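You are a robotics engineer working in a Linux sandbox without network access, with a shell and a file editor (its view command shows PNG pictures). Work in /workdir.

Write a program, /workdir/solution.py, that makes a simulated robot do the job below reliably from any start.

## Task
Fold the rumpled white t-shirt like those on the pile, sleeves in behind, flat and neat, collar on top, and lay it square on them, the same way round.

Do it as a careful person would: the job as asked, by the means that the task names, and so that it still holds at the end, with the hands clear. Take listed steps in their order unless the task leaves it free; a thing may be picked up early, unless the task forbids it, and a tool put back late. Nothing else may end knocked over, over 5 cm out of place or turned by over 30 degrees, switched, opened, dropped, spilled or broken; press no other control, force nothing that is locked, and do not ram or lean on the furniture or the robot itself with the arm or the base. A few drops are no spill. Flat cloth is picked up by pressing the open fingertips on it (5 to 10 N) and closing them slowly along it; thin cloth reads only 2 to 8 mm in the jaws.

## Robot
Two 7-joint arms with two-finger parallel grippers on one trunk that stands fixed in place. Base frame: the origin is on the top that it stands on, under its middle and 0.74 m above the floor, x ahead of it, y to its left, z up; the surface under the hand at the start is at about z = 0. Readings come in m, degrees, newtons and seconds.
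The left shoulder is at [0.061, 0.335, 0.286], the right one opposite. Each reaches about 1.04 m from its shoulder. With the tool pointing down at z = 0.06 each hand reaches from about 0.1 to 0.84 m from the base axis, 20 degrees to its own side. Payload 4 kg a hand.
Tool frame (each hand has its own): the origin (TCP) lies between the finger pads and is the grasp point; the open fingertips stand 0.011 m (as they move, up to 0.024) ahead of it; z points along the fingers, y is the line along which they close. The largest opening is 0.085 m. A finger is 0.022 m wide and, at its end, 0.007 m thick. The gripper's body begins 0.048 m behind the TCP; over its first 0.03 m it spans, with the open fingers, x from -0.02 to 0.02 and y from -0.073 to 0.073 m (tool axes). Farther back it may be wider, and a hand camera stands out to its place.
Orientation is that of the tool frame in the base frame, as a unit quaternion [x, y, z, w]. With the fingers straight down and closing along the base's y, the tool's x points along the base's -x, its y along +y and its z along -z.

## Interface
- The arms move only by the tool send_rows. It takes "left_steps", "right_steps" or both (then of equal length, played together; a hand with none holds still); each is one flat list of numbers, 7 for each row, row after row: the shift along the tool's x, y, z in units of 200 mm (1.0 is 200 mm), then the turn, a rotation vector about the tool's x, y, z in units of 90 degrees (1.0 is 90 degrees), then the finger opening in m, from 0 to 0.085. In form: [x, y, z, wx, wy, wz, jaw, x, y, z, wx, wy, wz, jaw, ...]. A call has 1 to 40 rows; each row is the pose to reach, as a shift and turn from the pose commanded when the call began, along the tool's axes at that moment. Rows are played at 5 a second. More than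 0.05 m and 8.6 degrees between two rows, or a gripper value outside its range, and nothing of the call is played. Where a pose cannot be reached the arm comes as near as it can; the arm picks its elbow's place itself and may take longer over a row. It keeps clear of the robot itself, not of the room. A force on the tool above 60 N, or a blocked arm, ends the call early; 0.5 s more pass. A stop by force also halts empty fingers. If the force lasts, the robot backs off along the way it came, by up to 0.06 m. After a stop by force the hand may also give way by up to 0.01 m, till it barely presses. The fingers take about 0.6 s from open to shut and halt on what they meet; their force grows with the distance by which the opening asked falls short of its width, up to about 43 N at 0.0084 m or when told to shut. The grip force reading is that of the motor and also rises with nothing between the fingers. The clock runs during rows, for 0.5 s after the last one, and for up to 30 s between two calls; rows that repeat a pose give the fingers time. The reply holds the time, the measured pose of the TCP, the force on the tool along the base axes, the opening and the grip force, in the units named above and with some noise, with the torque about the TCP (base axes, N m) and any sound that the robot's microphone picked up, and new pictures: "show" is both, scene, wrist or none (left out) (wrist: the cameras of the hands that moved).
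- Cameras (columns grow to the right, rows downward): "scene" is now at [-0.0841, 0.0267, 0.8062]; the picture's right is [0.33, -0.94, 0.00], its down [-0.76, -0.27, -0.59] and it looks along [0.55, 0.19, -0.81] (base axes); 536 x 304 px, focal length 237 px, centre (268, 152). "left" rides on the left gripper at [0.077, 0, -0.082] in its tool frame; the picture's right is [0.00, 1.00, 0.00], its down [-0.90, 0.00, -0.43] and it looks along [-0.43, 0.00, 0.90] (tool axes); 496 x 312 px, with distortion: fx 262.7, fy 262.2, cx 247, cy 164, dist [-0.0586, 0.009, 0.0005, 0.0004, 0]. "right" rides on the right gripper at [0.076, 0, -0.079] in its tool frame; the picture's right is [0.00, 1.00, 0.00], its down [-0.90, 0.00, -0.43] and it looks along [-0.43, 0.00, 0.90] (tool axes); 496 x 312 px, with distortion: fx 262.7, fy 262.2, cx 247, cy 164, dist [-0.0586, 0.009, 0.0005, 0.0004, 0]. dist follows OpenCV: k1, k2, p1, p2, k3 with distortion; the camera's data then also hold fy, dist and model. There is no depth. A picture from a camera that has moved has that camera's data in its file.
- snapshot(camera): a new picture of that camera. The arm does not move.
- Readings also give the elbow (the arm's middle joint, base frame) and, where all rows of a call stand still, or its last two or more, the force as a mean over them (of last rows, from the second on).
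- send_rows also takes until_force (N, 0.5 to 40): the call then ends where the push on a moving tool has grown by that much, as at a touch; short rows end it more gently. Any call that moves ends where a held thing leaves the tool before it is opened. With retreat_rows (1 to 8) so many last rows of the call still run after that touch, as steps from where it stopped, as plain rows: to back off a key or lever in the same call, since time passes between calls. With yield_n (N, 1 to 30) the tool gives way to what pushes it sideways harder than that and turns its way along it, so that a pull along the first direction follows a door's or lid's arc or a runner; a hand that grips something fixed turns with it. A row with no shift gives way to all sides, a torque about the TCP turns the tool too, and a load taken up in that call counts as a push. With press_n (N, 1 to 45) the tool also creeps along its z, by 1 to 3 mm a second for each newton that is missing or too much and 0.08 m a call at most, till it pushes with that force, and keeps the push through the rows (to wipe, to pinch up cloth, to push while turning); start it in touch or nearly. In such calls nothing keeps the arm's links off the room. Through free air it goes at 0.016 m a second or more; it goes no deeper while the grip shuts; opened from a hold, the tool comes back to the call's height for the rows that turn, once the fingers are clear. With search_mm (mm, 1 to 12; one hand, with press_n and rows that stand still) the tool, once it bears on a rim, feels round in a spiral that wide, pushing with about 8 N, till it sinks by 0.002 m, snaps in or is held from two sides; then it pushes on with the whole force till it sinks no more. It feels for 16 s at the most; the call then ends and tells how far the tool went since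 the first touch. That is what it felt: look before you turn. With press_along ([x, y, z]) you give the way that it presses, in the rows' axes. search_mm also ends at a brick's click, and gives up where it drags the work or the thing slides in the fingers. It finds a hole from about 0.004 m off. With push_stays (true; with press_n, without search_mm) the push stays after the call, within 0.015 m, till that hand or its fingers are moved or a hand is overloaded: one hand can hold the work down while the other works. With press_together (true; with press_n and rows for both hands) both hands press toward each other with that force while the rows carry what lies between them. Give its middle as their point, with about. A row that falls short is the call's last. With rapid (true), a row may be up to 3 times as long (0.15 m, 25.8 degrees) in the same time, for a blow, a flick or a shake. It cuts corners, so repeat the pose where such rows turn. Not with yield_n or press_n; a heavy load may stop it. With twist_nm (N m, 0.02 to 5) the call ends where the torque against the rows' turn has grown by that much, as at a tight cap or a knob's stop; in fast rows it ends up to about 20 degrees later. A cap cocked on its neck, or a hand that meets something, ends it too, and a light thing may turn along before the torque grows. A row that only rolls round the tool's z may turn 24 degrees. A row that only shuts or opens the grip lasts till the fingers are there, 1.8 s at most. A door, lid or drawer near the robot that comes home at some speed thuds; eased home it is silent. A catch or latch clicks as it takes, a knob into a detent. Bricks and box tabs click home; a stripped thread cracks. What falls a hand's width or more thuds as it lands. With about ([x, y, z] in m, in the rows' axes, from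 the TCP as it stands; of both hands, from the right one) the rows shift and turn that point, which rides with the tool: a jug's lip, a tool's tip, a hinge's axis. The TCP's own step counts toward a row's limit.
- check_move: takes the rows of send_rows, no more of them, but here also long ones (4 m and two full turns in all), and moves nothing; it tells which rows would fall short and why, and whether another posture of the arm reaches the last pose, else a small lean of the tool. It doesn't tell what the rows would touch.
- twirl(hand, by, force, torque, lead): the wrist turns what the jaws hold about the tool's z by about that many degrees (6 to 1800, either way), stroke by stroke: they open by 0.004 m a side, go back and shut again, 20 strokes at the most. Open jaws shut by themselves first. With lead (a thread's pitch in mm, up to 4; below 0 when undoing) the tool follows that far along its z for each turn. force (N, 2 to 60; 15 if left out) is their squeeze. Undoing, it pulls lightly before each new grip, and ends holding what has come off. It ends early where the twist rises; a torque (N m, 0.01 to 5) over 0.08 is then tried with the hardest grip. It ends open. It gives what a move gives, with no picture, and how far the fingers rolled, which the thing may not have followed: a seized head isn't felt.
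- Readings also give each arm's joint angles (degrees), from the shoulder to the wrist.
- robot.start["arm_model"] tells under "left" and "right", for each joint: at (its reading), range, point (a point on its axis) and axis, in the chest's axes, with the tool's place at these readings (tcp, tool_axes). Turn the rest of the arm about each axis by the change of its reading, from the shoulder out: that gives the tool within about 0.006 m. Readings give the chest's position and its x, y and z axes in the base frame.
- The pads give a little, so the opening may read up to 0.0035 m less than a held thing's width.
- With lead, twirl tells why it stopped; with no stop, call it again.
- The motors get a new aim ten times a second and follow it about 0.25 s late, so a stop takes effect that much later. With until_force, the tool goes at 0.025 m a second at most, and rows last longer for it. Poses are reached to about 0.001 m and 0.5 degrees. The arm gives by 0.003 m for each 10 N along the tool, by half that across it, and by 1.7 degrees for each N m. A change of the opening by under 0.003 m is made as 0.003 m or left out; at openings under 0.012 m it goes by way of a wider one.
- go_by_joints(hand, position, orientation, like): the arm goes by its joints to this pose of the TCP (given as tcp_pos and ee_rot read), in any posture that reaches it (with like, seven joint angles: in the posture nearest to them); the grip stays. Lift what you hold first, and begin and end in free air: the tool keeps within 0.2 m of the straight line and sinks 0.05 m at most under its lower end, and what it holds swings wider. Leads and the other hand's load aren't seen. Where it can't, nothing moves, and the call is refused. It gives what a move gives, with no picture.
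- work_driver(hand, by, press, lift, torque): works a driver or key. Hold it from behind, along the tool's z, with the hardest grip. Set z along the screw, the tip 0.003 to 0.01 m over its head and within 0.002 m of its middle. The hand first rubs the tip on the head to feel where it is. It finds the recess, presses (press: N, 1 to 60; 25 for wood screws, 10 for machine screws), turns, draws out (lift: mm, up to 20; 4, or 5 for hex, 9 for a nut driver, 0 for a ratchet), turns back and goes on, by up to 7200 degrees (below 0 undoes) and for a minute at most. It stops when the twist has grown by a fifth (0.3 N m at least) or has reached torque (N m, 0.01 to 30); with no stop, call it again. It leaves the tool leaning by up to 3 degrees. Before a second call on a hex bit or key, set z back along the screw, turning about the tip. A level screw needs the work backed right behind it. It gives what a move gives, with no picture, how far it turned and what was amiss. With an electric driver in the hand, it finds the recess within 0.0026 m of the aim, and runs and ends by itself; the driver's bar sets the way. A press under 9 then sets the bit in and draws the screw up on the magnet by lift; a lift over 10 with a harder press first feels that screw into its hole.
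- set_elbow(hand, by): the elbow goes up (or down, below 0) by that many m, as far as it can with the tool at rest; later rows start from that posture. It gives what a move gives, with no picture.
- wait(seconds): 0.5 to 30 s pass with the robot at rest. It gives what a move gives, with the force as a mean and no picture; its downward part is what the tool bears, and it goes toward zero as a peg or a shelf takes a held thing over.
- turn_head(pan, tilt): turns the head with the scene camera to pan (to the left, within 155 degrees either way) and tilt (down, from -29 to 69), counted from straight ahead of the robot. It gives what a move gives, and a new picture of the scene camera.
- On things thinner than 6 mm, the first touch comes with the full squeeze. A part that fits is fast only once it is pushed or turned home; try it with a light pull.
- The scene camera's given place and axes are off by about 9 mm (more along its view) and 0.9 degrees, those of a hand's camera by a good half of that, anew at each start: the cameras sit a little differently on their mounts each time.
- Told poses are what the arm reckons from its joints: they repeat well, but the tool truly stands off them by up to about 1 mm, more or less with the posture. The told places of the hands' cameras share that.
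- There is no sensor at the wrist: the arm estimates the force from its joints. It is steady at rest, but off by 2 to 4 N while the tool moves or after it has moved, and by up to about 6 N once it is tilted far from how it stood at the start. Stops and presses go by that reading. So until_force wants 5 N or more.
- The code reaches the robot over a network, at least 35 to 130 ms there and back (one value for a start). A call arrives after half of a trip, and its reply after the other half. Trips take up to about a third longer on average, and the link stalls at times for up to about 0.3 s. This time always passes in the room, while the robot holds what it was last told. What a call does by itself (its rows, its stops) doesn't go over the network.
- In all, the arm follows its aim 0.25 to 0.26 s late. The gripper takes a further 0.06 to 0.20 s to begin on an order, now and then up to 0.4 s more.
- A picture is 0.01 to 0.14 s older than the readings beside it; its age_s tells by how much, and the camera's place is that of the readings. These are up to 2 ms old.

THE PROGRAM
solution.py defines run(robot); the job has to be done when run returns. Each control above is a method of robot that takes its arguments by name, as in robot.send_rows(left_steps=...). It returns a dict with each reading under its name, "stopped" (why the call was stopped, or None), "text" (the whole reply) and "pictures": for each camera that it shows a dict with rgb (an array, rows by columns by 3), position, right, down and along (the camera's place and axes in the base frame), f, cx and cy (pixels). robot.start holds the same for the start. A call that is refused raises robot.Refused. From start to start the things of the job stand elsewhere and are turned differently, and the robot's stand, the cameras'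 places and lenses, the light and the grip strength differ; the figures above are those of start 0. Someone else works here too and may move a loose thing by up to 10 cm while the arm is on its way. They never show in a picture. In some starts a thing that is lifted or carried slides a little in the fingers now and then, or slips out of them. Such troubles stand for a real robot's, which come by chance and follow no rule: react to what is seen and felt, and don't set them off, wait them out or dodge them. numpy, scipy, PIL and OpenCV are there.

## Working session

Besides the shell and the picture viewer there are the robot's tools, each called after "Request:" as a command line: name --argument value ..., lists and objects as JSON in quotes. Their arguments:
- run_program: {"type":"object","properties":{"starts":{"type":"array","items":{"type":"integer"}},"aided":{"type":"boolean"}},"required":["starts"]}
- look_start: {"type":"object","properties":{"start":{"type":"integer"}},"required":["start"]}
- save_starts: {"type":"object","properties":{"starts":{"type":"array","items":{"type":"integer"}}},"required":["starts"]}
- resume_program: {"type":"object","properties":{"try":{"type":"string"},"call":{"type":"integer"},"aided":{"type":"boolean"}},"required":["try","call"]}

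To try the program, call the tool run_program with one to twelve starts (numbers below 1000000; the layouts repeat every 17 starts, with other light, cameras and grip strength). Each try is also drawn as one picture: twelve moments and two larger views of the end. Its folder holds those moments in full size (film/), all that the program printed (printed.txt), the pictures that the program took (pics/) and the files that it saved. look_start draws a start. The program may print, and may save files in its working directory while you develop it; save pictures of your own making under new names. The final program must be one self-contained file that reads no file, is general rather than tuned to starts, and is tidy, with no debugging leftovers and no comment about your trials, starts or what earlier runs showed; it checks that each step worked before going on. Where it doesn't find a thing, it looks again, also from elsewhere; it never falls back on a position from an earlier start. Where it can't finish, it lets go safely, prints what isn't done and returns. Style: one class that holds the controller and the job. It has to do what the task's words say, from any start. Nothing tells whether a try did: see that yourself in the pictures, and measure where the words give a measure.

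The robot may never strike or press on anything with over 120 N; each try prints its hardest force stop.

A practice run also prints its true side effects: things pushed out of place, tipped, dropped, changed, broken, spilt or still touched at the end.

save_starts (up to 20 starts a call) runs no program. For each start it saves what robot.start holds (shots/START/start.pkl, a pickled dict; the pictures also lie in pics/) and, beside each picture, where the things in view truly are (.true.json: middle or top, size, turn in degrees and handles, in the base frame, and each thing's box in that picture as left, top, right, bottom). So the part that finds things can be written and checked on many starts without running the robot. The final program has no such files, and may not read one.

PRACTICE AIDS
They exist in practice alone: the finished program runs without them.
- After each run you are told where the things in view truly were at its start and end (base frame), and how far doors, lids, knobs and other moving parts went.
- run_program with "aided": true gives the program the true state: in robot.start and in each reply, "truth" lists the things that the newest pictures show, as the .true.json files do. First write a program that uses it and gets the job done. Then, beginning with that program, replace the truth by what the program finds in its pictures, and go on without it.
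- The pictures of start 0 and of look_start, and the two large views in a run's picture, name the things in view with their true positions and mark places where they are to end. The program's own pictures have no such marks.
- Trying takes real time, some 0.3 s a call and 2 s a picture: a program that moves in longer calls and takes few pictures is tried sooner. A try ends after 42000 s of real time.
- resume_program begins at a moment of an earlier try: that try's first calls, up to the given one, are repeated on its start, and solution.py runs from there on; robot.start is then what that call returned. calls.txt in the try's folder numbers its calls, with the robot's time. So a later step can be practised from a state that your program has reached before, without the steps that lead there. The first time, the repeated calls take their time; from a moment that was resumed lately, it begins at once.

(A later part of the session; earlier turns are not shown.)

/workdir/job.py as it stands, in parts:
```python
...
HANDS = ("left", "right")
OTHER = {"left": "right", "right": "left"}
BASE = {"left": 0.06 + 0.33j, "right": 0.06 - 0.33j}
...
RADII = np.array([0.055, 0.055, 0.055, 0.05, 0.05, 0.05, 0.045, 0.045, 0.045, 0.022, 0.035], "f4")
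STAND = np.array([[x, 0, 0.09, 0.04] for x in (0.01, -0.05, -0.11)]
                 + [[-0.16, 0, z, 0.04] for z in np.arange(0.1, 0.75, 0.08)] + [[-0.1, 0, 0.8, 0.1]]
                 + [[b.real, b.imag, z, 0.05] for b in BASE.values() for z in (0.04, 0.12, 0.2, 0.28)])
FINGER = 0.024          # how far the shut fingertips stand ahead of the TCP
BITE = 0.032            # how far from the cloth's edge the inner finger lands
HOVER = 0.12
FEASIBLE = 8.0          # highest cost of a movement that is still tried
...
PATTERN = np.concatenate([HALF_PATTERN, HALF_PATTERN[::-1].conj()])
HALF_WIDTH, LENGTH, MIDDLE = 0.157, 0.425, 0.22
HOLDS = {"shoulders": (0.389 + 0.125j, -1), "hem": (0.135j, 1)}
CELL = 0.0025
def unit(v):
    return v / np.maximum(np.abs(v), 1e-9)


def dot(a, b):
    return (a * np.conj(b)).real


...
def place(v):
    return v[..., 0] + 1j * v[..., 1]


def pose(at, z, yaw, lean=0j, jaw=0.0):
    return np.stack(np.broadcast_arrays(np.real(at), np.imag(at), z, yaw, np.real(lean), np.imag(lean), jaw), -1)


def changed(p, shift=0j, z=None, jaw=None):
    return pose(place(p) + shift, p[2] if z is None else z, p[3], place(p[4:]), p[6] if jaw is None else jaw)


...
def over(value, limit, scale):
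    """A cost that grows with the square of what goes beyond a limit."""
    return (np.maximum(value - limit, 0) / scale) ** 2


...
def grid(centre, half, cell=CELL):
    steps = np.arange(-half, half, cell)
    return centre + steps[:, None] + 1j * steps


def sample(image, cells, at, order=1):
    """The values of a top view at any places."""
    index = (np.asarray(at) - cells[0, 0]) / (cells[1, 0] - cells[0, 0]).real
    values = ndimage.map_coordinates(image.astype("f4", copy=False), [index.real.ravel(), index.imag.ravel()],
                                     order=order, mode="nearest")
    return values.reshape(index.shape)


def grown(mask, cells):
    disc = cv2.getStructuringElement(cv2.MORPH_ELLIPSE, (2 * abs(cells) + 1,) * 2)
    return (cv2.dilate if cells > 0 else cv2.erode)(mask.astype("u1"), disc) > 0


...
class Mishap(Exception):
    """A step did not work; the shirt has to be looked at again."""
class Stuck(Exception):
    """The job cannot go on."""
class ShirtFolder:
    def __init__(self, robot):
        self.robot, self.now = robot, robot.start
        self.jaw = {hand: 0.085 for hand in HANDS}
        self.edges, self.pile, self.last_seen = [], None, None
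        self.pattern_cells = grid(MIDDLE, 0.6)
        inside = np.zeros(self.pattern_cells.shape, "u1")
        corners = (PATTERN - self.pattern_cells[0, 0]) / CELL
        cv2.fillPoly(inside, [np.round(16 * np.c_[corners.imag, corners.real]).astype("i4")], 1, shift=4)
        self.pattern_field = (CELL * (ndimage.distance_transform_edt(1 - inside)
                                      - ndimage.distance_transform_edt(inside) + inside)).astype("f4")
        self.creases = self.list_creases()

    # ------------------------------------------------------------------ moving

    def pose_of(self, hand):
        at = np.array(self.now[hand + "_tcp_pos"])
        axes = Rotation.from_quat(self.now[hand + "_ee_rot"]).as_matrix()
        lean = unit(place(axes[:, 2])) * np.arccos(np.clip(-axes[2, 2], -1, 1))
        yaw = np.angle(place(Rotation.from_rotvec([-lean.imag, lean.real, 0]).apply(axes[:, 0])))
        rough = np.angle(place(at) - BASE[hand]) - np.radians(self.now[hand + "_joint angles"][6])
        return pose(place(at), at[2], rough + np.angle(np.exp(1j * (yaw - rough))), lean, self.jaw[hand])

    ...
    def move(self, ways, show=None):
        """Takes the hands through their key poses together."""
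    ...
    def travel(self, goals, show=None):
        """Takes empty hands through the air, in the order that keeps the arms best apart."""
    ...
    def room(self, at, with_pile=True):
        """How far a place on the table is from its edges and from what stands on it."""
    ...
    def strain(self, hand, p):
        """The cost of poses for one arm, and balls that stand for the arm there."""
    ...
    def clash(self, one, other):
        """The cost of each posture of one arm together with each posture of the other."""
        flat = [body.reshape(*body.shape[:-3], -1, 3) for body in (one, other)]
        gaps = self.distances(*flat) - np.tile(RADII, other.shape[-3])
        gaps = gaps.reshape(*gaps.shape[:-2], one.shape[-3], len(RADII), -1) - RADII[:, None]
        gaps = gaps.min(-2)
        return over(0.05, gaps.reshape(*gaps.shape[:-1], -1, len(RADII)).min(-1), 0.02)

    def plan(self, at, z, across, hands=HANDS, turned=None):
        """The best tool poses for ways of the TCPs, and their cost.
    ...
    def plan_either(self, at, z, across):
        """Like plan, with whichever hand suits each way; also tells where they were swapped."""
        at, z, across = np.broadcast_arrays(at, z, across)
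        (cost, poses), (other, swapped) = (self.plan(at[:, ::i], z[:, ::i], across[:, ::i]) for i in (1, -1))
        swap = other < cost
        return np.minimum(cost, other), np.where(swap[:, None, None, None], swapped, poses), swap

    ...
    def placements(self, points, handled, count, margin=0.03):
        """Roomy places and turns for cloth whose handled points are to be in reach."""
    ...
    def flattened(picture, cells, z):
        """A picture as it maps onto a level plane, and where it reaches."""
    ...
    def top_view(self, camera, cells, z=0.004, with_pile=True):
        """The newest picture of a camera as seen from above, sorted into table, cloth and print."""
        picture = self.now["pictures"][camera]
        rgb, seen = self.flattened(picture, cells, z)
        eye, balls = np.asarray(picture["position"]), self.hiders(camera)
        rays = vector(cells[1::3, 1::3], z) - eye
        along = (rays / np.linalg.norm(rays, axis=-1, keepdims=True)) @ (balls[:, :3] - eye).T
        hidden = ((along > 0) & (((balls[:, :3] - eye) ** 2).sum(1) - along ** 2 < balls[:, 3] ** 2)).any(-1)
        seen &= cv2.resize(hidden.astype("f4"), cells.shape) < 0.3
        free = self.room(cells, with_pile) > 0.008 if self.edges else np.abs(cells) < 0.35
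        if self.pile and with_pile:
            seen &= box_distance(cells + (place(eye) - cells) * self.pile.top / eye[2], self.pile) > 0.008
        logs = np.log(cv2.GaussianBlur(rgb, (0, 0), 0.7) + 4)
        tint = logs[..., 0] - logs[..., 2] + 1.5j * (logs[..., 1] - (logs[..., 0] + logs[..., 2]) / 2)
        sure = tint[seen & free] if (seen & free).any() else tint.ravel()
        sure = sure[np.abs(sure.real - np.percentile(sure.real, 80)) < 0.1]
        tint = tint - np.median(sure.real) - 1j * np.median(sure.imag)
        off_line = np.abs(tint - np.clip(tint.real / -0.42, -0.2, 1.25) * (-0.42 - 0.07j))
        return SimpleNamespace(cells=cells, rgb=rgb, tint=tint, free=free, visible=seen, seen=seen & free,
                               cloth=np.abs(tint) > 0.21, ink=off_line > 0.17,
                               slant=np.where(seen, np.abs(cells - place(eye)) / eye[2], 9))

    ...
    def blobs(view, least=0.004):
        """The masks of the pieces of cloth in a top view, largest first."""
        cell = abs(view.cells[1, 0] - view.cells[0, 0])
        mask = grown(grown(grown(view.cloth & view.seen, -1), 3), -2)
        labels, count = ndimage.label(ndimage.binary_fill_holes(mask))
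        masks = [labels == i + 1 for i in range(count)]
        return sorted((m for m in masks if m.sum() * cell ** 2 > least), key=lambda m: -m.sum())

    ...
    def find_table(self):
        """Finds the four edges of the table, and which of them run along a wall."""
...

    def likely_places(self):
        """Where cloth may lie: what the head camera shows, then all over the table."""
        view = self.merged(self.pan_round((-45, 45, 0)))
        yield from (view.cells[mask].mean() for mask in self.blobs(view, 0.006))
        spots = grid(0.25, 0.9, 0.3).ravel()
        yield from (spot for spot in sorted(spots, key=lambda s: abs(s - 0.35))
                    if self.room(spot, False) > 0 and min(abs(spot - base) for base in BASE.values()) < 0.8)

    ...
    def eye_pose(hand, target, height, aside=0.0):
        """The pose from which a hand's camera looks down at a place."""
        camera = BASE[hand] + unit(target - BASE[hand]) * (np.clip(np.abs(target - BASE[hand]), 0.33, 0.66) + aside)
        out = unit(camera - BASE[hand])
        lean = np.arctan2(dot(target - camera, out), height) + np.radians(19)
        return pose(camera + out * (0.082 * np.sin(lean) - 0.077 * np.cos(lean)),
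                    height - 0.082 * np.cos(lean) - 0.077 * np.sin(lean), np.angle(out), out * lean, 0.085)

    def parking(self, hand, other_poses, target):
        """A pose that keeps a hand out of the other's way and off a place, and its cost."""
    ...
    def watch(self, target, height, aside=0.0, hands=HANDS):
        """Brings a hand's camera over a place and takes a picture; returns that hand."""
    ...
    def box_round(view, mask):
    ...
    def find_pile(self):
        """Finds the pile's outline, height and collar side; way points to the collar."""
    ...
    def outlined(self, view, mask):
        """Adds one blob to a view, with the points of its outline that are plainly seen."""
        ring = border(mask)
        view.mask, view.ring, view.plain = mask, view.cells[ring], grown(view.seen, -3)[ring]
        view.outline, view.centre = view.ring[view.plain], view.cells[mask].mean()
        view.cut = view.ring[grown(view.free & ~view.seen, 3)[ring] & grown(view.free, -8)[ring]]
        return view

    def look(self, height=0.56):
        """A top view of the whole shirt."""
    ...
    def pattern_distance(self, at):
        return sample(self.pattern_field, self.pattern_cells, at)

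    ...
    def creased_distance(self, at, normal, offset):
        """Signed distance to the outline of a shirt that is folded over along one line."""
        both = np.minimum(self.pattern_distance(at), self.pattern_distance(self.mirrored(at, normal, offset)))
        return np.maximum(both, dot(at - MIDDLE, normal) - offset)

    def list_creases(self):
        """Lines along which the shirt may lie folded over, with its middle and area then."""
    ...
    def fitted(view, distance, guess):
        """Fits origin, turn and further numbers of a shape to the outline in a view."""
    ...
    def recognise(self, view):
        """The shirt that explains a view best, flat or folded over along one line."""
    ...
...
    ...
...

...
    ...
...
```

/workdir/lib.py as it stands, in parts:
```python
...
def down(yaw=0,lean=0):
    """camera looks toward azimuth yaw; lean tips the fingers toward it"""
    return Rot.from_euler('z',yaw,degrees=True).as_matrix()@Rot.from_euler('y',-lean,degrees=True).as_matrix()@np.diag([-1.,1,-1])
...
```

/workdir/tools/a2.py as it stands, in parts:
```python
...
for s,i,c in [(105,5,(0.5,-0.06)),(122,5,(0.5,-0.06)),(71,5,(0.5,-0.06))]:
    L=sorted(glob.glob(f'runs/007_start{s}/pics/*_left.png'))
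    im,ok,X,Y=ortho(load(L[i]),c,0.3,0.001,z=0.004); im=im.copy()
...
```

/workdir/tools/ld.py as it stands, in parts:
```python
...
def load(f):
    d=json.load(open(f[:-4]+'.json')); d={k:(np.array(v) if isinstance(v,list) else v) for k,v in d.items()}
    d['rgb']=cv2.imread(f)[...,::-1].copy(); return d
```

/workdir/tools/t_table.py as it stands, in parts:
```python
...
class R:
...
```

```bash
        misses = np.abs(self.creased_distance(local, np.exp(1j * angle)[:, None], offset[:, None])).mean(-1)
        fits = []
        for _ in range(14):
            turn, i = np.unravel_index(misses.argmin(), misses.shape)
            origin = view.centre - middle[i] * np.exp(1j * turns[turn])
            fits.append(self.fitted(view, lambda at, a, d: self.creased_distance(at, np.exp(1j * a), d),
                                    [origin.real, origin.imag, turns[turn], angle[i], offset[i]]))
            misses[np.ix_(np.cos(turns - turns[turn]) > 0.95,
                          (np.cos(angle - angle[i]) > 0.9) & (np.abs(offset - offset[i]) < 0.05))] = 9
        return min(fits, key=lambda fit: fit.miss - 0.03 * fit.match)

    def flat_fit(self, view):
        """The flat shirt that comes nearest to a view."""
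        turns = np.radians(np.arange(0, 360, 7.5))
        local = (view.outline[::6] - view.centre) * np.exp(-1j * turns)[:, None] + MIDDLE
        misses = np.abs(self.pattern_distance(local)).mean(1)
        dips = np.flatnonzero((misses <= np.roll(misses, 1)) & (misses <= np.roll(misses, -1)))
        origins = view.centre - MIDDLE * np.exp(1j * turns)
        return min((self.fitted(view, self.pattern_distance, [origins[i].real, origins[i].imag, turns[i]])
                    for i in dips), key=lambda fit: fit.miss - 0.03 * fit.match)

    @staticmethod
    def edge_near(view, at, inward, limit=0.035):
        """Where a line toward the cloth meets its edge near a place; None if it does not."""
        line = at + inward * np.arange(-limit, limit + 0.02, 0.001)
        covered = sample(view.mask, view.cells, line[:, None] + inward * 1j * np.array([-0.006, 0, 0.006])).mean(1) > 0.5
        starts = np.flatnonzero(~covered[:-21] & covered[1:-20] & covered[20:-1])
        return line[min(starts, key=lambda i: abs(line[i] - at))] if len(starts) else None

    def pairs_to_hold(self, view, fit):
        """Shoulders or hem corners that lie free, and which way their front will face when lifted."""
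        normal, offset = np.exp(1j * fit.rest[0]), fit.rest[1]
        pairs = []
        for name, (spot, sense) in HOLDS.items():
            spots = np.array([spot, np.conj(spot)])
            bites = spots + sense * BITE
            beyond = dot(np.concatenate([spots, bites]) - MIDDLE, normal) > offset
            if beyond.any() != beyond.all() or self.pattern_distance(self.mirrored(bites, normal, offset)).min() < 0:
                continue
            lies = (lambda at: self.mirrored(at, normal, offset)) if beyond[0] else (lambda at: at)
            inward = fit.way * unit(lies(bites[0]) - lies(spots[0]))
            edges = [self.edge_near(view, fit.origin + fit.way * lies(s), inward) for s in spots]
            if None in edges:
                continue
            local = lies((view.cells[view.ink & grown(view.mask, -2)] - fit.origin) / fit.way)
            chest = (local.real > 0.17) & (local.real < (0.36 if name == "shoulders" else 0.25))
            face_up = chest.sum() * CELL ** 2 > 1.2e-4
            pairs.append(SimpleNamespace(name=name, held=np.array(edges) + BITE * inward, inward=inward,
                                         front=inward if face_up else -inward))
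        return pairs

    def grips_on_outline(self, view):
        """Places on the outline to pinch, their inward directions, and how much each looks like a cuff or hem."""
        ring = ndimage.gaussian_filter1d(view.ring.real, 2, mode="wrap") + 1j * ndimage.gaussian_filter1d(
            view.ring.imag, 2, mode="wrap")
        inward = 1j * unit(np.roll(ring, -6) - np.roll(ring, 6))
        if sample(view.mask, view.cells, ring + 0.008 * inward).mean() < 0.5:
            inward = -inward
        patch = ring[:, None, None] + inward[:, None, None] * (
            np.arange(0.002, 0.026, 0.001)[:, None] + 1j * np.linspace(-0.016, 0.016, 9))
        shade = sample(np.log(view.rgb.max(-1) + 4), view.cells, patch)
        line = np.minimum(shade[:, :-8], shade[:, 8:]) - shade[:, 4:-4]
        stitched = np.clip(np.percentile(line, 30, axis=2).max(1) / 0.08, 0, 1)
        disc = grid(0, 0.045, 0.006).ravel()
        bulk = sample(view.mask, view.cells, ring[:, None] + disc[np.abs(disc) < 0.045]).mean(1)
        firm = sample(view.mask, view.cells, patch[:, -8:]).mean((1, 2)) > 0.9
        return ring, inward, np.where(view.plain & firm, stitched + 2 * (0.5 - bulk), -9)
E
cat > tools/t_table.py <<'E'
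import sys,pickle,time; sys.path.insert(0,'/workdir')
from job import *
class R:
    def __init__(s,k):
        s.start,s.ps=pickle.load(open(f'runs/004_start{k}/survey.pkl','rb'))
    def turn_head(s,pan,tilt):
        i=np.argmin(np.abs(np.array([0,-70,-145,70,145])-pan*1.15)); d=dict(s.start); d['pictures']={'scene':s.ps[i]}; return d
if __name__=='__main__':
  T=[];E={}
  for k in [0,1,2,3,4,5,7,8,9,10,12,16]:
    t=time.time(); j=ShirtFolder(R(k)); t1=time.time(); j.find_table(); t2=time.time(); E[k]=j.edges
    print(k,[(round(np.degrees(np.angle(n))),round(d,3),bool(w)) for n,d,w in j.edges],round(t1-t,1),round(t2-t1,1))
    v=j.merged(j.pan_round((-120,-60,120,60,0))); im=(v.rgb*v.visible[...,None]).astype('u1')
    im[np.abs(j.room(v.cells))<0.004]=(255,0,0)
    for m in j.blobs(v,0.006): im[border(m)]=(0,0,255)
    T.append(cv2.resize(im[::-1,::-1],(400,400),interpolation=cv2.INTER_AREA))
  cv2.imwrite('view/s.png',np.vstack([np.hstack(T[i:i+4]) for i in range(0,12,4)])[...,::-1])
  pickle.dump(E,open('tools/edges.pkl','wb'))
E
python tools/t_table.py
```

```text
0 [(46, np.float64(1.018), False), (136, np.float64(0.272), False), (-135, np.float64(0.747), True), (-44, np.float64(0.538), True)] 0.2 0.4
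1 [(46, np.float64(0.692), False), (136, np.float64(0.258), False), (-135, np.float64(1.037), True), (-44, np.float64(0.518), True)] 0.2 0.3
2 [(45, np.float64(0.967), False), (135, np.float64(0.272), False), (-135, np.float64(0.808), True), (-45, np.float64(0.548), True)] 0.2 0.3
3 [(1, np.float64(0.707), True), (91, np.float64(0.408), False), (-179, np.float64(0.058), False), (-89, np.float64(0.707), False)] 0.2 0.3
4 [(44, np.float64(0.382), False), (134, np.float64(1.022), True), (-136, np.float64(0.422), True), (-45, np.float64(0.682), False)] 0.2 0.3
5 [(45, np.float64(0.362), False), (135, np.float64(0.822), True), (-135, np.float64(0.422), True), (-45, np.float64(0.882), False)] 0.2 0.3
7 [(44, np.float64(1.047), False), (134, np.float64(0.368), False), (-136, np.float64(0.698), True), (-46, np.float64(0.438), True)] 0.2 0.3
8 [(46, np.float64(0.372), False), (136, np.float64(0.952), True), (-135, np.float64(0.438), True), (-44, np.float64(0.808), False)] 0.2 0.3
9 [(44, np.float64(0.972), False), (134, np.float64(0.268), False), (-136, np.float64(0.737), True), (-45, np.float64(0.528), True)] 0.2 0.3
10 [(45, np.float64(0.372), False), (135, np.float64(1.057), True), (-135, np.float64(0.448), True), (-45, np.float64(0.707), False)] 0.2 0.3
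12 [(44, np.float64(0.378), False), (134, np.float64(0.847), True), (-136, np.float64(0.432), True), (-45, np.float64(0.878), False)] 0.2 0.3
16 [(44, np.float64(0.348), False), (134, np.float64(1.052), True), (-136, np.float64(0.458), True), (-46, np.float64(0.698), False)] 0.2 0.3
```

View /workdir/view/s.png

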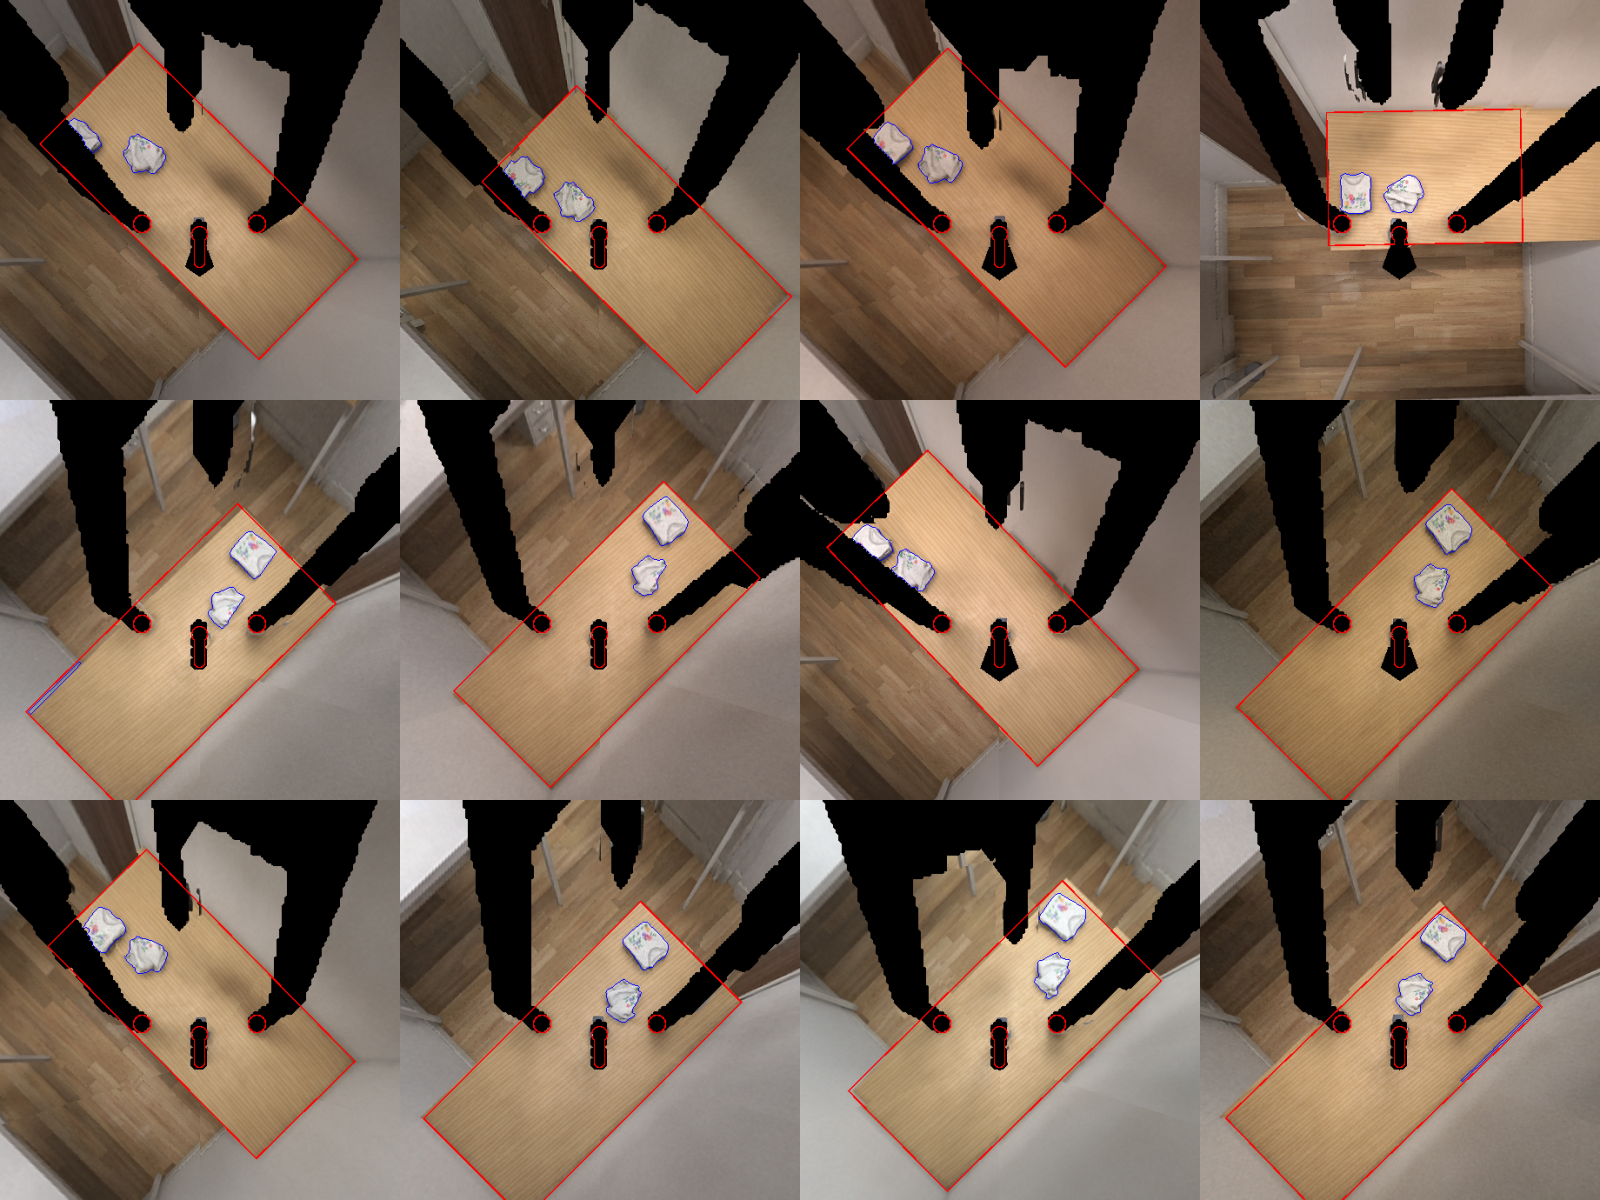

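```bash
cd /workdir; python - <<'E'
s=open('job.py').read()
s=s.replace("""STAND = np.array([[x, 0, 0.09, 0.04] for x in (0.01, -0.05, -0.11)]""","""STAND = np.array([[x, 0, 0.09, 0.04] for x in (0.015, -0.05, -0.11)]""")
s=s.replace("""        free = self.room(cells, with_pile) > 0.008 if""","""        if camera != "scene" and eye[2] > 0.35:
            self.refine_edges(picture, cells, seen)
        free = self.room(cells, with_pile) > 0.01 if""")
s=s.replace("""        sure = tint[seen & free] if (seen & free).any() else tint.ravel()
        sure = sure[np.abs(sure.real - np.percentile(sure.real, 80)) < 0.1]
        tint = tint - np.median(sure.real) - 1j * np.median(sure.imag)
""","""        table = seen & free if (seen & free).any() else np.ones_like(seen)
        table = table & (np.abs(tint.real - np.percentile(tint.real[table], 80)) < 0.1)
        tint = tint - np.median(tint.real[table]) - 1j * np.median(tint.imag[table])
        seen &= (logs.max(-1) > np.median(logs.max(-1)[table]) - 1.3) | ~free
""")
s=s.replace("""        return sorted((m for m in masks if m.sum() * cell ** 2 > least), key=lambda m: -m.sum())""",
"""        masks = [m for m in masks if m.sum() * cell ** 2 > least and grown(m, -round(0.022 / cell)).any()]
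        return sorted(masks, key=lambda m: -m.sum())""")
s=s.replace("""    def likely_places(self):""","""    def refine_edges(self, picture, cells, seen):
        \"\"\"Moves the table's edges to where a hand camera, which is the more exact, shows them.\"\"\"
        rgb = self.flattened(picture, cells, 0.0)[0]
        warmth = cv2.GaussianBlur(rgb[..., 0] - rgb[..., 2], (0, 0), 1)
        seen = np.pad(seen[1:-1, 1:-1], 1)
        offsets = np.arange(-0.05, 0.05, 0.002)
        for i, (normal, distance, is_wall) in enumerate(self.edges):
            foot = dot(place(np.asarray(picture["position"])), 1j * normal) + np.arange(-0.35, 0.35, 0.01)
            lines = normal * (distance + offsets + 1j * foot[:, None])
            usable = (sample(seen, cells, lines, 0) > 0).all(1) & (self.room(lines[:, 0]) > 0.03)
            profile = sample(warmth, cells, lines[usable])
            drop = profile[:, :-6] - profile[:, 6:]
            found = offsets[3 + drop.argmax(1)][drop.max(1) > 0.25 * np.abs(profile).max(1)]
            if len(found) >= 20 and np.ptp(np.percentile(found, [25, 75])) < 0.01:
                self.edges[i] = normal, distance + np.median(found), is_wall

    def likely_places(self):""")
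s=s.replace("""        self.creases = self.list_creases()
""","""        self.creases = self.list_creases()
        self.folding_places = None
""")
s+='''
    # ---------------------------------------------------------------- handling

    def holds(self, hand):
        return self.jaw[hand] == 0 and self.now[hand + "_grip_width"] > 0.0008

    def still_there(self, hand, edge, inward):
        """Whether the newest picture of a hand shows cloth where it is about to pinch, and none just outside."""
        cells = grid(edge, 0.15)
        view = self.top_view(hand, cells)
        probes = edge + inward * (np.array([[0.012], [0.022], [-0.03]]) + 1j * np.array([-0.005, 0, 0.005]))
        cloth, seen = (sample(mask, cells, probes) > 0.5 for mask in (view.cloth, view.seen))
        return not (seen & ~cloth)[:2].mean() > 0.6 and not (seen & cloth)[2].all()

    def pinch(self, poses, inward, bite=BITE, gap=0.0005, opening=0.03, verify=True):
        """Presses the open fingertips on the cloth and closes the outer finger toward the inner one."""
        def stage(hand, width, above=0.0):
            lean = abs(place(poses[hand][4:]))
            ahead = np.interp(width, [0, 0.03, 0.05], [FINGER, 0.0232, 0.0205])
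            return changed(poses[hand], -inward[hand] * width / 2,
                           ahead * np.cos(lean) + 0.009 * np.sin(lean) + gap + above, width)

        self.travel({hand: stage(hand, opening, HOVER - FINGER) for hand in poses}, "wrist" if verify else None)
        if verify and not all(self.still_there(hand, place(p) - bite * inward[hand], inward[hand])
                              for hand, p in poses.items()):
            raise Mishap("the shirt has moved")
        empty = list(poses)
        for attempt in range(3):
            self.move({hand: [stage(hand, opening, above) for above in (0.02, 0.005, 0, 0)]
                       + [stage(hand, opening * share) for share in (0.75, 0.5, 0.25, 0, 0, 0)] for hand in empty})
            weak = [hand for hand in empty if self.holds(hand) and self.now[hand + "_grip_force"] < 14]
            if weak:
                self.move({hand: [stage(hand, 0, 0.002)] * 3 for hand in weak})
            empty = [hand for hand in empty if not self.holds(hand)]
            if not empty:
                return
            self.move({hand: [stage(hand, 0, 0.02), stage(hand, opening, 0.02)] for hand in empty})
            poses = {hand: changed(poses[hand], 0.005 * inward[hand]) for hand in empty}
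            gap -= 0.001
        raise Mishap("the cloth was not caught")

    def carry(self, ways, sweep=None):
        """Takes the held cloth along the hands' ways, lets it go and rises; sweep smooths the pinched edge down."""
        ways = {hand: list(way) for hand, way in ways.items()}
        for hand, way in ways.items():
            end, shift = way[-1], sweep[hand] if sweep else 0j
            way += [end, changed(end, jaw=0.03), changed(end, shift / 2, end[2] + 0.002, 0.03),
                    changed(end, shift, end[2] + 0.008, 0.03), changed(end, shift, end[2] + 0.085, 0.03)]
        self.move(ways)

    def let_go(self):
        """Lowers whatever is held onto free table, opens the hands and raises them."""
        for hand in sorted(HANDS, key=lambda h: self.room(place(self.pose_of(h)))):
            p = self.pose_of(hand)
            way = []
            if self.holds(hand) and p[2] > 0.08 and not self.holds(OTHER[hand]):
                spots = grid(place(p), 0.4, 0.02).ravel()
                reach = np.abs(spots - BASE[hand])
                spot = spots[np.argmin(over(0.16, self.room(spots), 0.03) + over(0.3, reach, 0.04) + over(reach, 0.65, 0.04)
                                       + over(0.25, np.abs(spots - place(self.pose_of(OTHER[hand]))), 0.04)
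                                       + 5 * np.abs(spots - place(p)))]
                way = [changed(p, spot - place(p)), pose(spot, 0.08, p[3])]
                p, self.last_seen = way[-1], spot
            try:
                self.move({hand: way + [changed(p, jaw=0.05), changed(p, z=max(p[2], HOVER + 0.04), jaw=0.05)]})
            except Mishap:
                self.robot.send_rows(**{hand + "_steps": [0, 0, 0, 0, 0, 0, 0.05]})
                self.now, self.jaw[hand] = self.robot.wait(seconds=0.5), 0.05

    @staticmethod
    def laying(held, inward, middle, end, way, turn, drop):
        """Ways on which two hands lift cloth that then hangs by drop, turn it and draw it down flat along way."""
        centre, high = held.mean(), FINGER + drop + 0.025
        lifted, start = np.full(len(end), (centre + 2 * middle) / 3), end - way * (drop + 0.06)
        centres = np.stack([np.full(len(end), centre), lifted, (lifted + start) / 2, start, end - 0.05 * way, end], 1)
        turns = np.exp(1j * np.angle(turn)[:, None] * np.array([0, 0.3, 0.65, 1, 1, 1]))[:, None]
        return (centres[:, None] + (held - centre)[:, None] * turns,
                np.array([FINGER, high, high, high, 0.06, FINGER + 0.008]), inward[:, None] * turns)

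    # ------------------------------------------------------------ spreading out

    def plan_drag(self, holder):
        """Where one hand hangs the shirt and draws it out, so that the other can take its far end."""
        picker = OTHER[holder]
        strip = (np.linspace(-0.05, 0.4, 10)[:, None] + 1j * np.array([-0.08, 0, 0.08])).ravel()
        origin, way, cost = self.placements(np.append(strip, 0.47), np.array([0, 0.47]), 4)
        line = way[:, None, None]
        drag_cost, drags = self.plan(origin[:, None, None] + line * np.array([-0.06, 0.2, 0.47]),
                                     np.array([0.56, 0.33, 0.1]), line, [holder])
        ends = np.array([[0.47, 0.47, 0.47], [0.0, 0.09, 0.03]])
        cost = cost + drag_cost + self.plan(origin[:, None, None] + line * ends,
                                            np.array([[0.1, 0.1, 0.36], [FINGER, FINGER, 0.36]]), line, [holder, picker])[0]
        eyes = self.eye_pose(picker, origin + 0.05 * way, 0.44)
        eye_cost, eye_bodies = self.strain(picker, eyes)
        cost += eye_cost + self.clash(eye_bodies[:, None], self.strain(holder, drags[:, 0, -1:])[1])[:, 0, 0]
        cost += np.abs(origin - self.last_seen) + over(0, -dot(way, unit(BASE[holder] - BASE[picker])), 0.5)
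        best = cost.argmin()
        return SimpleNamespace(cost=cost[best], poses=drags[best, 0], eye=eyes[best], tip=origin[best])

    def spreading_places(self):
        """Places where a shirt held by two far ends can be laid so that its other corners come within reach."""
        points = (np.linspace(-0.32, 0.02, 7)[:, None] + 1j * np.linspace(-0.2, 0.2, 9)).ravel()
        origin, way, cost = self.placements(points, np.array([0.21j, -0.21j, -0.28 + 0.14j, -0.28 - 0.14j]), 3, 0.02)
        for pair, inward in (([-0.27 + 0.135j, -0.27 - 0.135j], 1), ([-0.11 + 0.17j, -0.26 - 0.03j], 0.8 - 0.6j),
                             ([-0.11 - 0.17j, -0.26 + 0.03j], 0.8 + 0.6j)):
            at = origin[:, None, None] + way[:, None, None] * np.array(pair)[:, None]
            cost = cost + 0.5 * self.plan_either(at, FINGER, inward * way[:, None, None])[0]
        best = np.argsort(cost)[:70]
        return origin[best], way[best], cost[best]

    def take_up(self, view, drags):
        """Pinches the shirt at the part of its outline that looks most like a loose end; returns the hand."""
        edge, inward, merit = self.grips_on_outline(view)
        held = edge + BITE * inward
        options = []
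        for hand in HANDS:
            cost, poses = self.plan(held[:, None, None], FINGER, inward[:, None, None], [hand])
            cost += drags[hand].cost - 6 * merit + over(0.03, self.room(edge), 0.01) + self.random.normal(0, self.doubt, len(cost))
            best = cost.argmin()
            options.append((cost[best], hand, poses[best, 0, 0], inward[best]))
        _, hand, grip, inward = min(options, key=lambda option: option[0])
        self.travel({OTHER[hand]: self.parking(OTHER[hand], np.array([grip, *drags[hand].poses]), drags[hand].tip)[0]})
        self.pinch({hand: grip}, {hand: inward})
        return hand

    def far_end(self, picker, drag):
        """The end of the drawn-out shirt that is farthest from the holding hand, and the way into it."""
        grip = place(drag.poses[-1])
        view = self.top_view(picker, grid(drag.tip, 0.35))
        masks = self.blobs(view, 0.003)
        if not masks:
            raise Mishap("the shirt's far end is not in sight")
        view = self.outlined(view, masks[0])
        self.last_seen = (drag.tip + grip) / 2
        tip = view.ring[np.abs(view.ring - grip).argmax()]
        inward = unit(view.cells[view.mask & (np.abs(view.cells - tip) < 0.05)].mean() - tip)
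        return tip + 0.004 * inward, inward

    def open_up(self, view):
        """Hangs the shirt, takes its lowest end too and lays it out between the hands."""
        drags = {hand: self.plan_drag(hand) for hand in HANDS}
        origin, way, place_cost = self.spreading_places()
        holder = self.take_up(view, drags)
        self.doubt += 0.7
        middle = view.centre
        for attempt in range(3):
            picker, drag = OTHER[holder], drags[holder]
            start, parked = self.pose_of(holder), self.parking(picker, drag.poses[:2], drag.tip)[0]
            rising = changed(start + 0.4 * (drag.poses[0] - start), z=0.33)
            rising = changed(rising, (middle + place(rising)) / 2 - place(rising))
            self.move({holder: [rising, drag.poses[0], drag.poses[0], *drag.poses[1:]],
                       picker: [parked] * 4 + [drag.eye]}, "wrist")
            if not self.holds(holder):
                raise Mishap("the shirt slipped out")
            tip, inward = self.far_end(picker, drag)
            here = self.pose_of(holder)
            held, inwards = np.array([place(here), tip + BITE * inward]), np.array([1j * np.exp(1j * here[3]), inward])
            line = unit(held[0] - held[1])
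            turn = 1j * way / line * np.sign(dot(1j * way, line) + 1e-6)
            cost, poses = self.plan(*self.laying(held, inwards, held.mean(), origin, way, turn, 0.3)[:1],
                                    np.array([[0.1], [FINGER]]) * np.eye(6)[0] + np.array([0, 0.35, 0.35, 0.35, 0.06, 0.032]),
                                    self.laying(held, inwards, held.mean(), origin, way, turn, 0.3)[2],
                                    [holder, picker], {holder: here[3]})
            best = np.argmin(cost + place_cost + np.abs(origin - 0.3 * way - held.mean()))
            if abs(held[0] - held[1]) > 0.34 or attempt == 2:
                self.move({holder: [poses[best, 0, 0]]}) if np.abs(poses[best, 0, 0, 3:6] - here[3:6]).max() > 0.2 else None
                self.pinch({picker: poses[best, 1, 0]}, {picker: inward}, verify=False)
                self.last_seen = origin[best] - 0.14 * way[best]
                return self.carry({holder: poses[best, 0, 1:], picker: poses[best, 1, 1:]})
            self.move({holder: [changed(here, jaw=0.05), changed(here, z=0.25, jaw=0.05)]})
            grip = self.plan(held[1:, None, None], FINGER, inward, [picker])[1][0, 0, 0]
            self.travel({holder: self.parking(holder, np.array([grip, *drags[picker].poses]), drags[picker].tip)[0]})
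            self.pinch({picker: grip}, {picker: inward}, verify=False)
            holder, middle = picker, held.mean()

    def folding_cost(self, origin, way):
        """How hard it is to fold a shirt that lies face down at each of the given places."""
        origin, way, line = origin[:, None, None], way[:, None, None], self.pile.width / 2
        steps = [self.side_fold(np.array([0.035 + HALF_WIDTH * 1j * side, 0.305 + 0.24j * side]), side, line)
                 for side in (1, -1)] + [self.half_fold(np.array([1j, -1j]) * (line - 0.022), LENGTH)]
        costs = [self.plan_either(origin + way * at[:, [0, 2, -1]], z[..., [0, 2, -1]], way * across)[0]
                 for at, z, across in steps]
        hand = min(HANDS, key=lambda h: abs(self.pile.centre - BASE[h]))
        return sum(costs) + self.plan(origin + way * 0.24, FINGER, way, [hand])[0]

    def shirt_points(self):
        points = grid(MIDDLE, 0.3, 0.05).ravel()
        return np.concatenate([points[self.pattern_distance(points) < 0], PATTERN, np.linspace(-0.14j, 0.14j, 6) - 0.015])

    def lay_face_down(self, view, pairs):
        """Lifts the shirt by a pair of corners and lays it face down where it can be folded."""
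        if self.folding_places is None:
            handled = np.array([0.03 + 0.12j, 0.03 - 0.12j, 0.3 + 0.2j, 0.3 - 0.2j, 0.38])
            origin, way, cost = self.placements(self.shirt_points(), handled, 8, 0.025)
            self.folding_places = origin, way, cost + self.folding_cost(origin, way)
        origin, way, place_cost = self.folding_places
        options = []
        for pair in pairs:
            spot, sense = HOLDS[pair.name]
            grip = spot.real + sense * BITE
            line = unit(pair.held[0] - pair.held[1])
            front = 1j * line * np.sign(dot(pair.front, 1j * line))
            cost, poses, swap = self.plan_either(*self.laying(
                pair.held, np.full(2, pair.inward), view.centre, origin + way * grip, -sense * way,
                -sense * way / front, grip if sense < 0 else LENGTH - grip))
            cost += place_cost + 2 * (pair.name == "hem") + np.abs(origin + MIDDLE * way - view.centre)
            best = cost.argmin()
            options.append((cost[best], poses[best], pair.inward, best))
        cost, poses, inward, best = min(options, key=lambda option: option[0])
        self.pinch(dict(zip(HANDS, poses[:, 0])), dict.fromkeys(HANDS, inward))
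        self.last_seen = origin[best] + MIDDLE * way[best]
        self.carry(dict(zip(HANDS, poses[:, 1:])))

    def faults_of_flat(self, view, shirt):
        """What keeps a shirt from being folded as it lies: grave faults and slight ones."""
        local = (view.cells - shirt.origin) / shirt.way
        inside = view.seen & (np.abs(local - MIDDLE) < 0.3)
        inside[inside] = self.pattern_distance(local[inside]) < -0.006

        def covered(part):
            return view.mask[inside & part].mean() if (inside & part).any() else 1.0

        body = np.abs(local.imag) < HALF_WIDTH
        grave = (covered(body) < 0.94 or shirt.match < 0.8 or covered(body & (local.real > 0.36)) < 0.7
                 or (view.ink & grown(view.mask, -4)).sum() * CELL ** 2 > 1.2e-4)
        slight = (min(covered(side * local.imag > 0.175) for side in (1, -1)) < 0.3
                  or min(covered((side * local.imag > 0.11) & (local.real < 0.06)) for side in (1, -1)) < 0.6)
        if not grave:
            cost = self.folding_cost(np.array([shirt.origin]), np.array([shirt.way]))[0]
            slight = slight or cost > FEASIBLE + (self.folding_places[2].min() if self.folding_places else 0)
        return grave, slight

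    def spread_out(self):
        """Works on the shirt till it lies flat on its face; returns the view and the shirt's place."""
        slight_faults = 0
        for _ in range(12):
            view = self.look()
            shirt = self.flat_fit(view)
            grave, slight = self.faults_of_flat(view, shirt)
            slight_faults += slight and not grave
            if not grave and (not slight or slight_faults > 2):
                return view, shirt
            fit = self.recognise(view)
            pairs = self.pairs_to_hold(view, fit) if fit.match > 0.8 and view.mask.sum() * CELL ** 2 > 0.06 else []
            try:
                if pairs:
                    self.lay_face_down(view, pairs)
                else:
                    self.open_up(view)
            except Mishap as mishap:
                print("trying again:", mishap)
                self.let_go()
        raise Stuck("the shirt could not be spread out flat")

    # ----------------------------------------------------------------- folding

    SIDE_BITE, SWEEP, CARRY_HEM, PACKET_BITE = 0.028, 0.03, True, 0.028

    def side_fold(self, edges, side, line):
        """Ways on the shirt that turn points of one side over the line at that distance from its middle."""
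        radius = np.maximum(side * edges.imag - self.SIDE_BITE - line, 0.01)[:, None]
        angles = np.radians([0, 45, 90, 135, 180])
        across = line + radius * np.cos(angles) + 0.006 * angles / np.pi
        z = FINGER + (0.75 * radius + 0.008) * np.sin(angles) + 0.012 * angles / np.pi
        return edges.real[:, None] + 1j * side * across, z, -1j * side

    def half_fold(self, edges, other_end):
        """Ways on the shirt that take one end over to the other."""
        sense = 1 if self.CARRY_HEM else -1
        held = edges + sense * BITE
        goal = other_end - (0.015 if self.CARRY_HEM else 0.025) - sense * BITE
        angles = np.radians([0, 45, 90, 135, 180])
        radius = (goal - held.real)[:, None] / 2
        z = FINGER + 0.75 * np.abs(radius) * np.sin(angles) + 0.018 * angles / np.pi
        return held[:, None] + radius * (1 - np.cos(angles)), z, sense

    def fold(self, shirt, at, z, inward, bite, gap=0.0005):
        """Pinches the shirt at the ways' beginnings, with as many hands, and follows them."""
        at, inward = (shirt.origin + shirt.way * at)[None], shirt.way * inward
        if len(z) == 2:
            hands, poses = HANDS, self.plan_either(at, z, inward)[1]
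        else:
            plans = {hand: self.plan(at, z, inward, [hand]) for hand in HANDS}
            hand = min(HANDS, key=lambda h: plans[h][0][0])
            hands, poses = [hand], plans[hand][1]
            self.travel({OTHER[hand]: self.parking(OTHER[hand], poses[0, 0], at.mean())[0]})
        self.pinch(dict(zip(hands, poses[0, :, 0])), dict.fromkeys(hands, inward), bite, gap)
        self.carry(dict(zip(hands, poses[0, :, 1:])), dict.fromkeys(hands, self.SWEEP * inward))

    def sticking_out(self, view, shirt, side, line):
        """The points of the hem and of the sleeve that lie well beyond a fold line."""
        local = (view.cells[view.mask] - shirt.origin) / shirt.way
        edges = []
        for part in (local[np.abs(local.real - local.real[np.abs(local.imag) < line].min() - 0.035) < 0.012],
                     local[local.real > 0.2]):
            outmost = np.percentile(side * part.imag, 99.8 if len(part) > 3000 else 99) if len(part) else 0
            if outmost > line + 0.016:
                edges.append(part.real[side * part.imag > outmost - 0.02].mean() + 1j * side * outmost)
        return np.array(edges)

    def refit(self, view, shirt, sides, line):
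        """The shirt's place and its fold line, once the given sides are folded in."""
        def distance(at, half):
            return np.max([self.pattern_distance(at)] + [side * at.imag - half for side in sides], axis=0)
        return self.fitted(view, distance, [shirt.origin.real, shirt.origin.imag, np.angle(shirt.way), line])

    def fold_sides(self, view, shirt):
        half = self.pile.width / 2
        line, done = half, []
        for side in (1, -1):
            done.append(side)
            for attempt in range(3):
                edges = self.sticking_out(view, shirt, side, line)
                if not len(edges):
                    break
                if attempt == 2:
                    raise Mishap("a side does not stay folded")
                self.fold(shirt, *self.side_fold(edges, side, line - 0.005 * attempt), self.SIDE_BITE)
                view = self.look()
                shirt = self.refit(view, shirt, done, line)
            line = np.clip(2 * half - shirt.rest[0], half - 0.008, half + 0.008)
        if shirt.match < 0.85:
            raise Mishap("the shirt lost its shape")
        return view, shirt

    def fold_in_half(self, view, shirt):
        """Folds the strip in half; returns the view and the packet, whose way points to its open end."""
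        sense = 1 if self.CARRY_HEM else -1
        spots = (0 if self.CARRY_HEM else LENGTH - 0.01) + np.array([1j, -1j]) * (shirt.rest[0] - 0.022)
        edges = [self.edge_near(view, shirt.origin + shirt.way * spot, sense * shirt.way) for spot in spots]
        if None in edges:
            raise Mishap("the end of the shirt is not where it should be")
        ends = np.percentile(((view.cells[view.mask] - shirt.origin) / shirt.way).real, [0.5, 99.8])
        self.fold(shirt, *self.half_fold((np.array(edges) - shirt.origin) / shirt.way, ends[int(self.CARRY_HEM)]), BITE, 0.0015)
        self.last_seen = shirt.origin + shirt.way * (MIDDLE + sense * 0.1)
        return sense * shirt.way

    def packet(self, way):
        """Looks at the folded shirt; the way of its box points to its open end."""
        view = self.look(0.42)
        box = self.box_round(view, view.mask)
        quarter = np.round(np.angle(way / box.way) / (np.pi / 2))
        if quarter % 2:
            box.length, box.width = box.width, box.length
        box.way *= 1j ** quarter
        if box.fill < 0.8 or abs(box.length - self.pile.length) > 0.05 or abs(box.width - self.pile.width) > 0.04:
            raise Mishap("the folded shirt is out of shape")
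        return box

    def stack(self, box):
        """Lifts the folded shirt by the middle of its fold and draws it down onto the pile."""
        pile, bite = self.pile, self.PACKET_BITE
        held = box.centre - box.way * (box.length / 2 - bite)
        end = pile.centre - pile.way * (box.length / 2 - bite / 2)
        drop = box.length - bite / 2
        high = pile.top + FINGER + drop + 0.025
        lifted, start = held + box.way * drop * 0.6, end + pile.way * (drop + 0.05)
        at = np.array([held, lifted, (lifted + start) / 2, start, end + 0.04 * pile.way, end])[None, None]
        z = np.array([FINGER, high, high, high, pile.top + 0.065, pile.top + FINGER + 0.008])
        turn = np.angle(pile.way / box.way * (-1 if self.CARRY_HEM else 1))
        turns = np.array([turn, turn - 2 * np.pi * np.sign(turn)])[:, None, None]
        across = box.way * np.exp(1j * turns * np.array([0, 0.25, 0.62, 1, 1, 1]))
        plans = {hand: self.plan(at, z, across, [hand]) for hand in HANDS}
        hand = min(HANDS, key=lambda h: (plans[h][0] + 0.3 * np.abs(turns.ravel())).min())
        poses = plans[hand][1][np.argmin(plans[hand][0] + 0.3 * np.abs(turns.ravel())), 0]
        self.travel({OTHER[hand]: self.parking(OTHER[hand], poses, box.centre)[0]})
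        self.pinch({hand: poses[0]}, {hand: box.way}, bite, 0.004, bite + 0.008)
        self.carry({hand: poses[1:]})

    def inspect(self):
        hand = self.watch(self.pile.centre, 0.42)
        view = self.top_view(hand, grid(self.pile.centre, 0.3), self.pile.top + 0.008, with_pile=False)
        mask = self.blobs(view)[0]
        local = (view.cells[mask] - self.pile.centre) / self.pile.way
        return [np.percentile(part, [0.3, 99.7]) for part in (local.real, local.imag)]

    def run(self):
        self.random, self.doubt = np.random.default_rng(0), 0.0
        try:
            self.find_table()
            self.find_pile()
            for _ in range(3):
                try:
                    way = self.fold_in_half(*self.fold_sides(*self.spread_out()))
                    self.packet(way)
                    self.find_pile()
                    self.stack(self.packet(way))
                    self.inspect()
                    return
                except Mishap as mishap:
                    print("starting over:", mishap)
                    self.let_go()
            raise Stuck("the shirt could not be folded neatly")
        except (Stuck, Mishap) as problem:
            self.let_go()
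            print("not done:", problem)


def run(robot):
    ShirtFolder(robot).run()
'''
open('job.py','w').write(s)
E
cat > tools/t_fit.py <<'E'
import sys,pickle,time,glob; sys.path[:0]=['/workdir','/workdir/tools']
from job import *; from ld import load
from t_table import R
def draw(j,view,fit=None,pairs=(),pts=(),half=0.33,txt=''):
    im=(view.rgb*(0.35+0.65*view.seen[...,None])).astype('u1'); im[view.ink&view.mask]=(255,0,255)
    if fit is not None:
        loc=(view.cells-fit.origin)/fit.way
        d=j.creased_distance(loc,np.exp(1j*fit.rest[0]),fit.rest[1]) if len(fit.rest)==2 else j.pattern_distance(loc)
        im[np.abs(d)<0.0013]=(255,0,0)
    for p in pairs:
        for h in p.held: im[np.abs(view.cells-h)<0.007]=(0,0,255) if dot(p.front,p.inward)<0 else (0,160,0)
    for h in pts: im[np.abs(view.cells-h)<0.005]=(0,0,255)
    c=(view.centre-view.cells[0,0])/CELL; n=int(half/CELL)
    im=cv2.getRectSubPix(im,(2*n,2*n),(float(round(c.imag)),float(round(c.real))))[::-1,::-1].copy()
    cv2.putText(im,txt,(2,12),0,0.4,(255,255,0),1); return im
if __name__=='__main__':
  j=ShirtFolder(R(3)); j.edges=pickle.load(open('tools/edges.pkl','rb'))[3]
  j.pile=SimpleNamespace(centre=0.247+0.229j,way=1+0j,length=0.235,width=0.2,top=0.042)
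  j.hiders=lambda c: STAND
  T=[]
  for d in sorted(glob.glob('runs/007_*')):
    L=sorted(glob.glob(d+'/pics/*_left.png'))
    if len(L)<7: continue
    for f in (L[5],L[-1]):
        j.now=dict(j.now,pictures={'left':load(f)}); v=j.top_view('left',grid(0.42-0.1j,0.55)); m=j.blobs(v,0.008)
        if not m or m[0].sum()*CELL**2<0.05: continue
        v=j.outlined(v,m[0]); t=time.time(); fit=j.recognise(v); t=time.time()-t; pr=j.pairs_to_hold(v,fit)
        T.append(draw(j,v,fit,pr,txt=f'{d[14:]} m{fit.match:.2f} e{fit.miss*1e3:.1f} A{v.mask.sum()*CELL**2:.3f} {t:.1f}s'))
  for d in sorted(glob.glob('runs/007_*'))[:6]:
    j.now=dict(j.now,pictures={'right':load(sorted(glob.glob(d+'/pics/*_right.png'))[1])}); v=j.top_view('right',grid(0.25-0.05j,0.55)); v=j.outlined(v,j.blobs(v,0.008)[0])
    e,i,m=j.grips_on_outline(v); b=np.argsort(-m)[:8]; print(np.sort(m)[::-1][[0,5,10,20,40]].round(2))
    fit=j.recognise(v); T.append(draw(j,v,None,pts=e[b],txt=f'm{fit.match:.2f} A{v.mask.sum()*CELL**2:.3f}'))
  print(j.edges)
  while len(T)%6: T.append(T[0]*0)
  cv2.imwrite('view/s.png',np.vstack([np.hstack(T[i:i+6]) for i in range(0,len(T),6)])[...,::-1])
E
python tools/t_fit.py
```

```text
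[1.14 0.98 0.87 0.59 0.42]
[1.15 1.04 0.99 0.7  0.46]
[1.09 1.02 1.01 0.64 0.43]
[1.21 1.04 0.93 0.65 0.43]
[1.08 1.01 0.89 0.69 0.51]
[1.2  1.01 0.88 0.67 0.44]
[(np.complex128(0.9998476951563913+0.01745240643728351j), np.float64(0.7494999999999999), np.True_), (np.complex128(-0.017452406437283477+0.9998476951563913j), np.float64(0.40750000000000003), np.False_), (np.complex128(-0.9998476951563913-0.017452406437283637j), np.float64(0.0575), np.False_), (np.complex128(0.01745240643728313-0.9998476951563913j), np.float64(0.7074999999999999), np.False_)]
```

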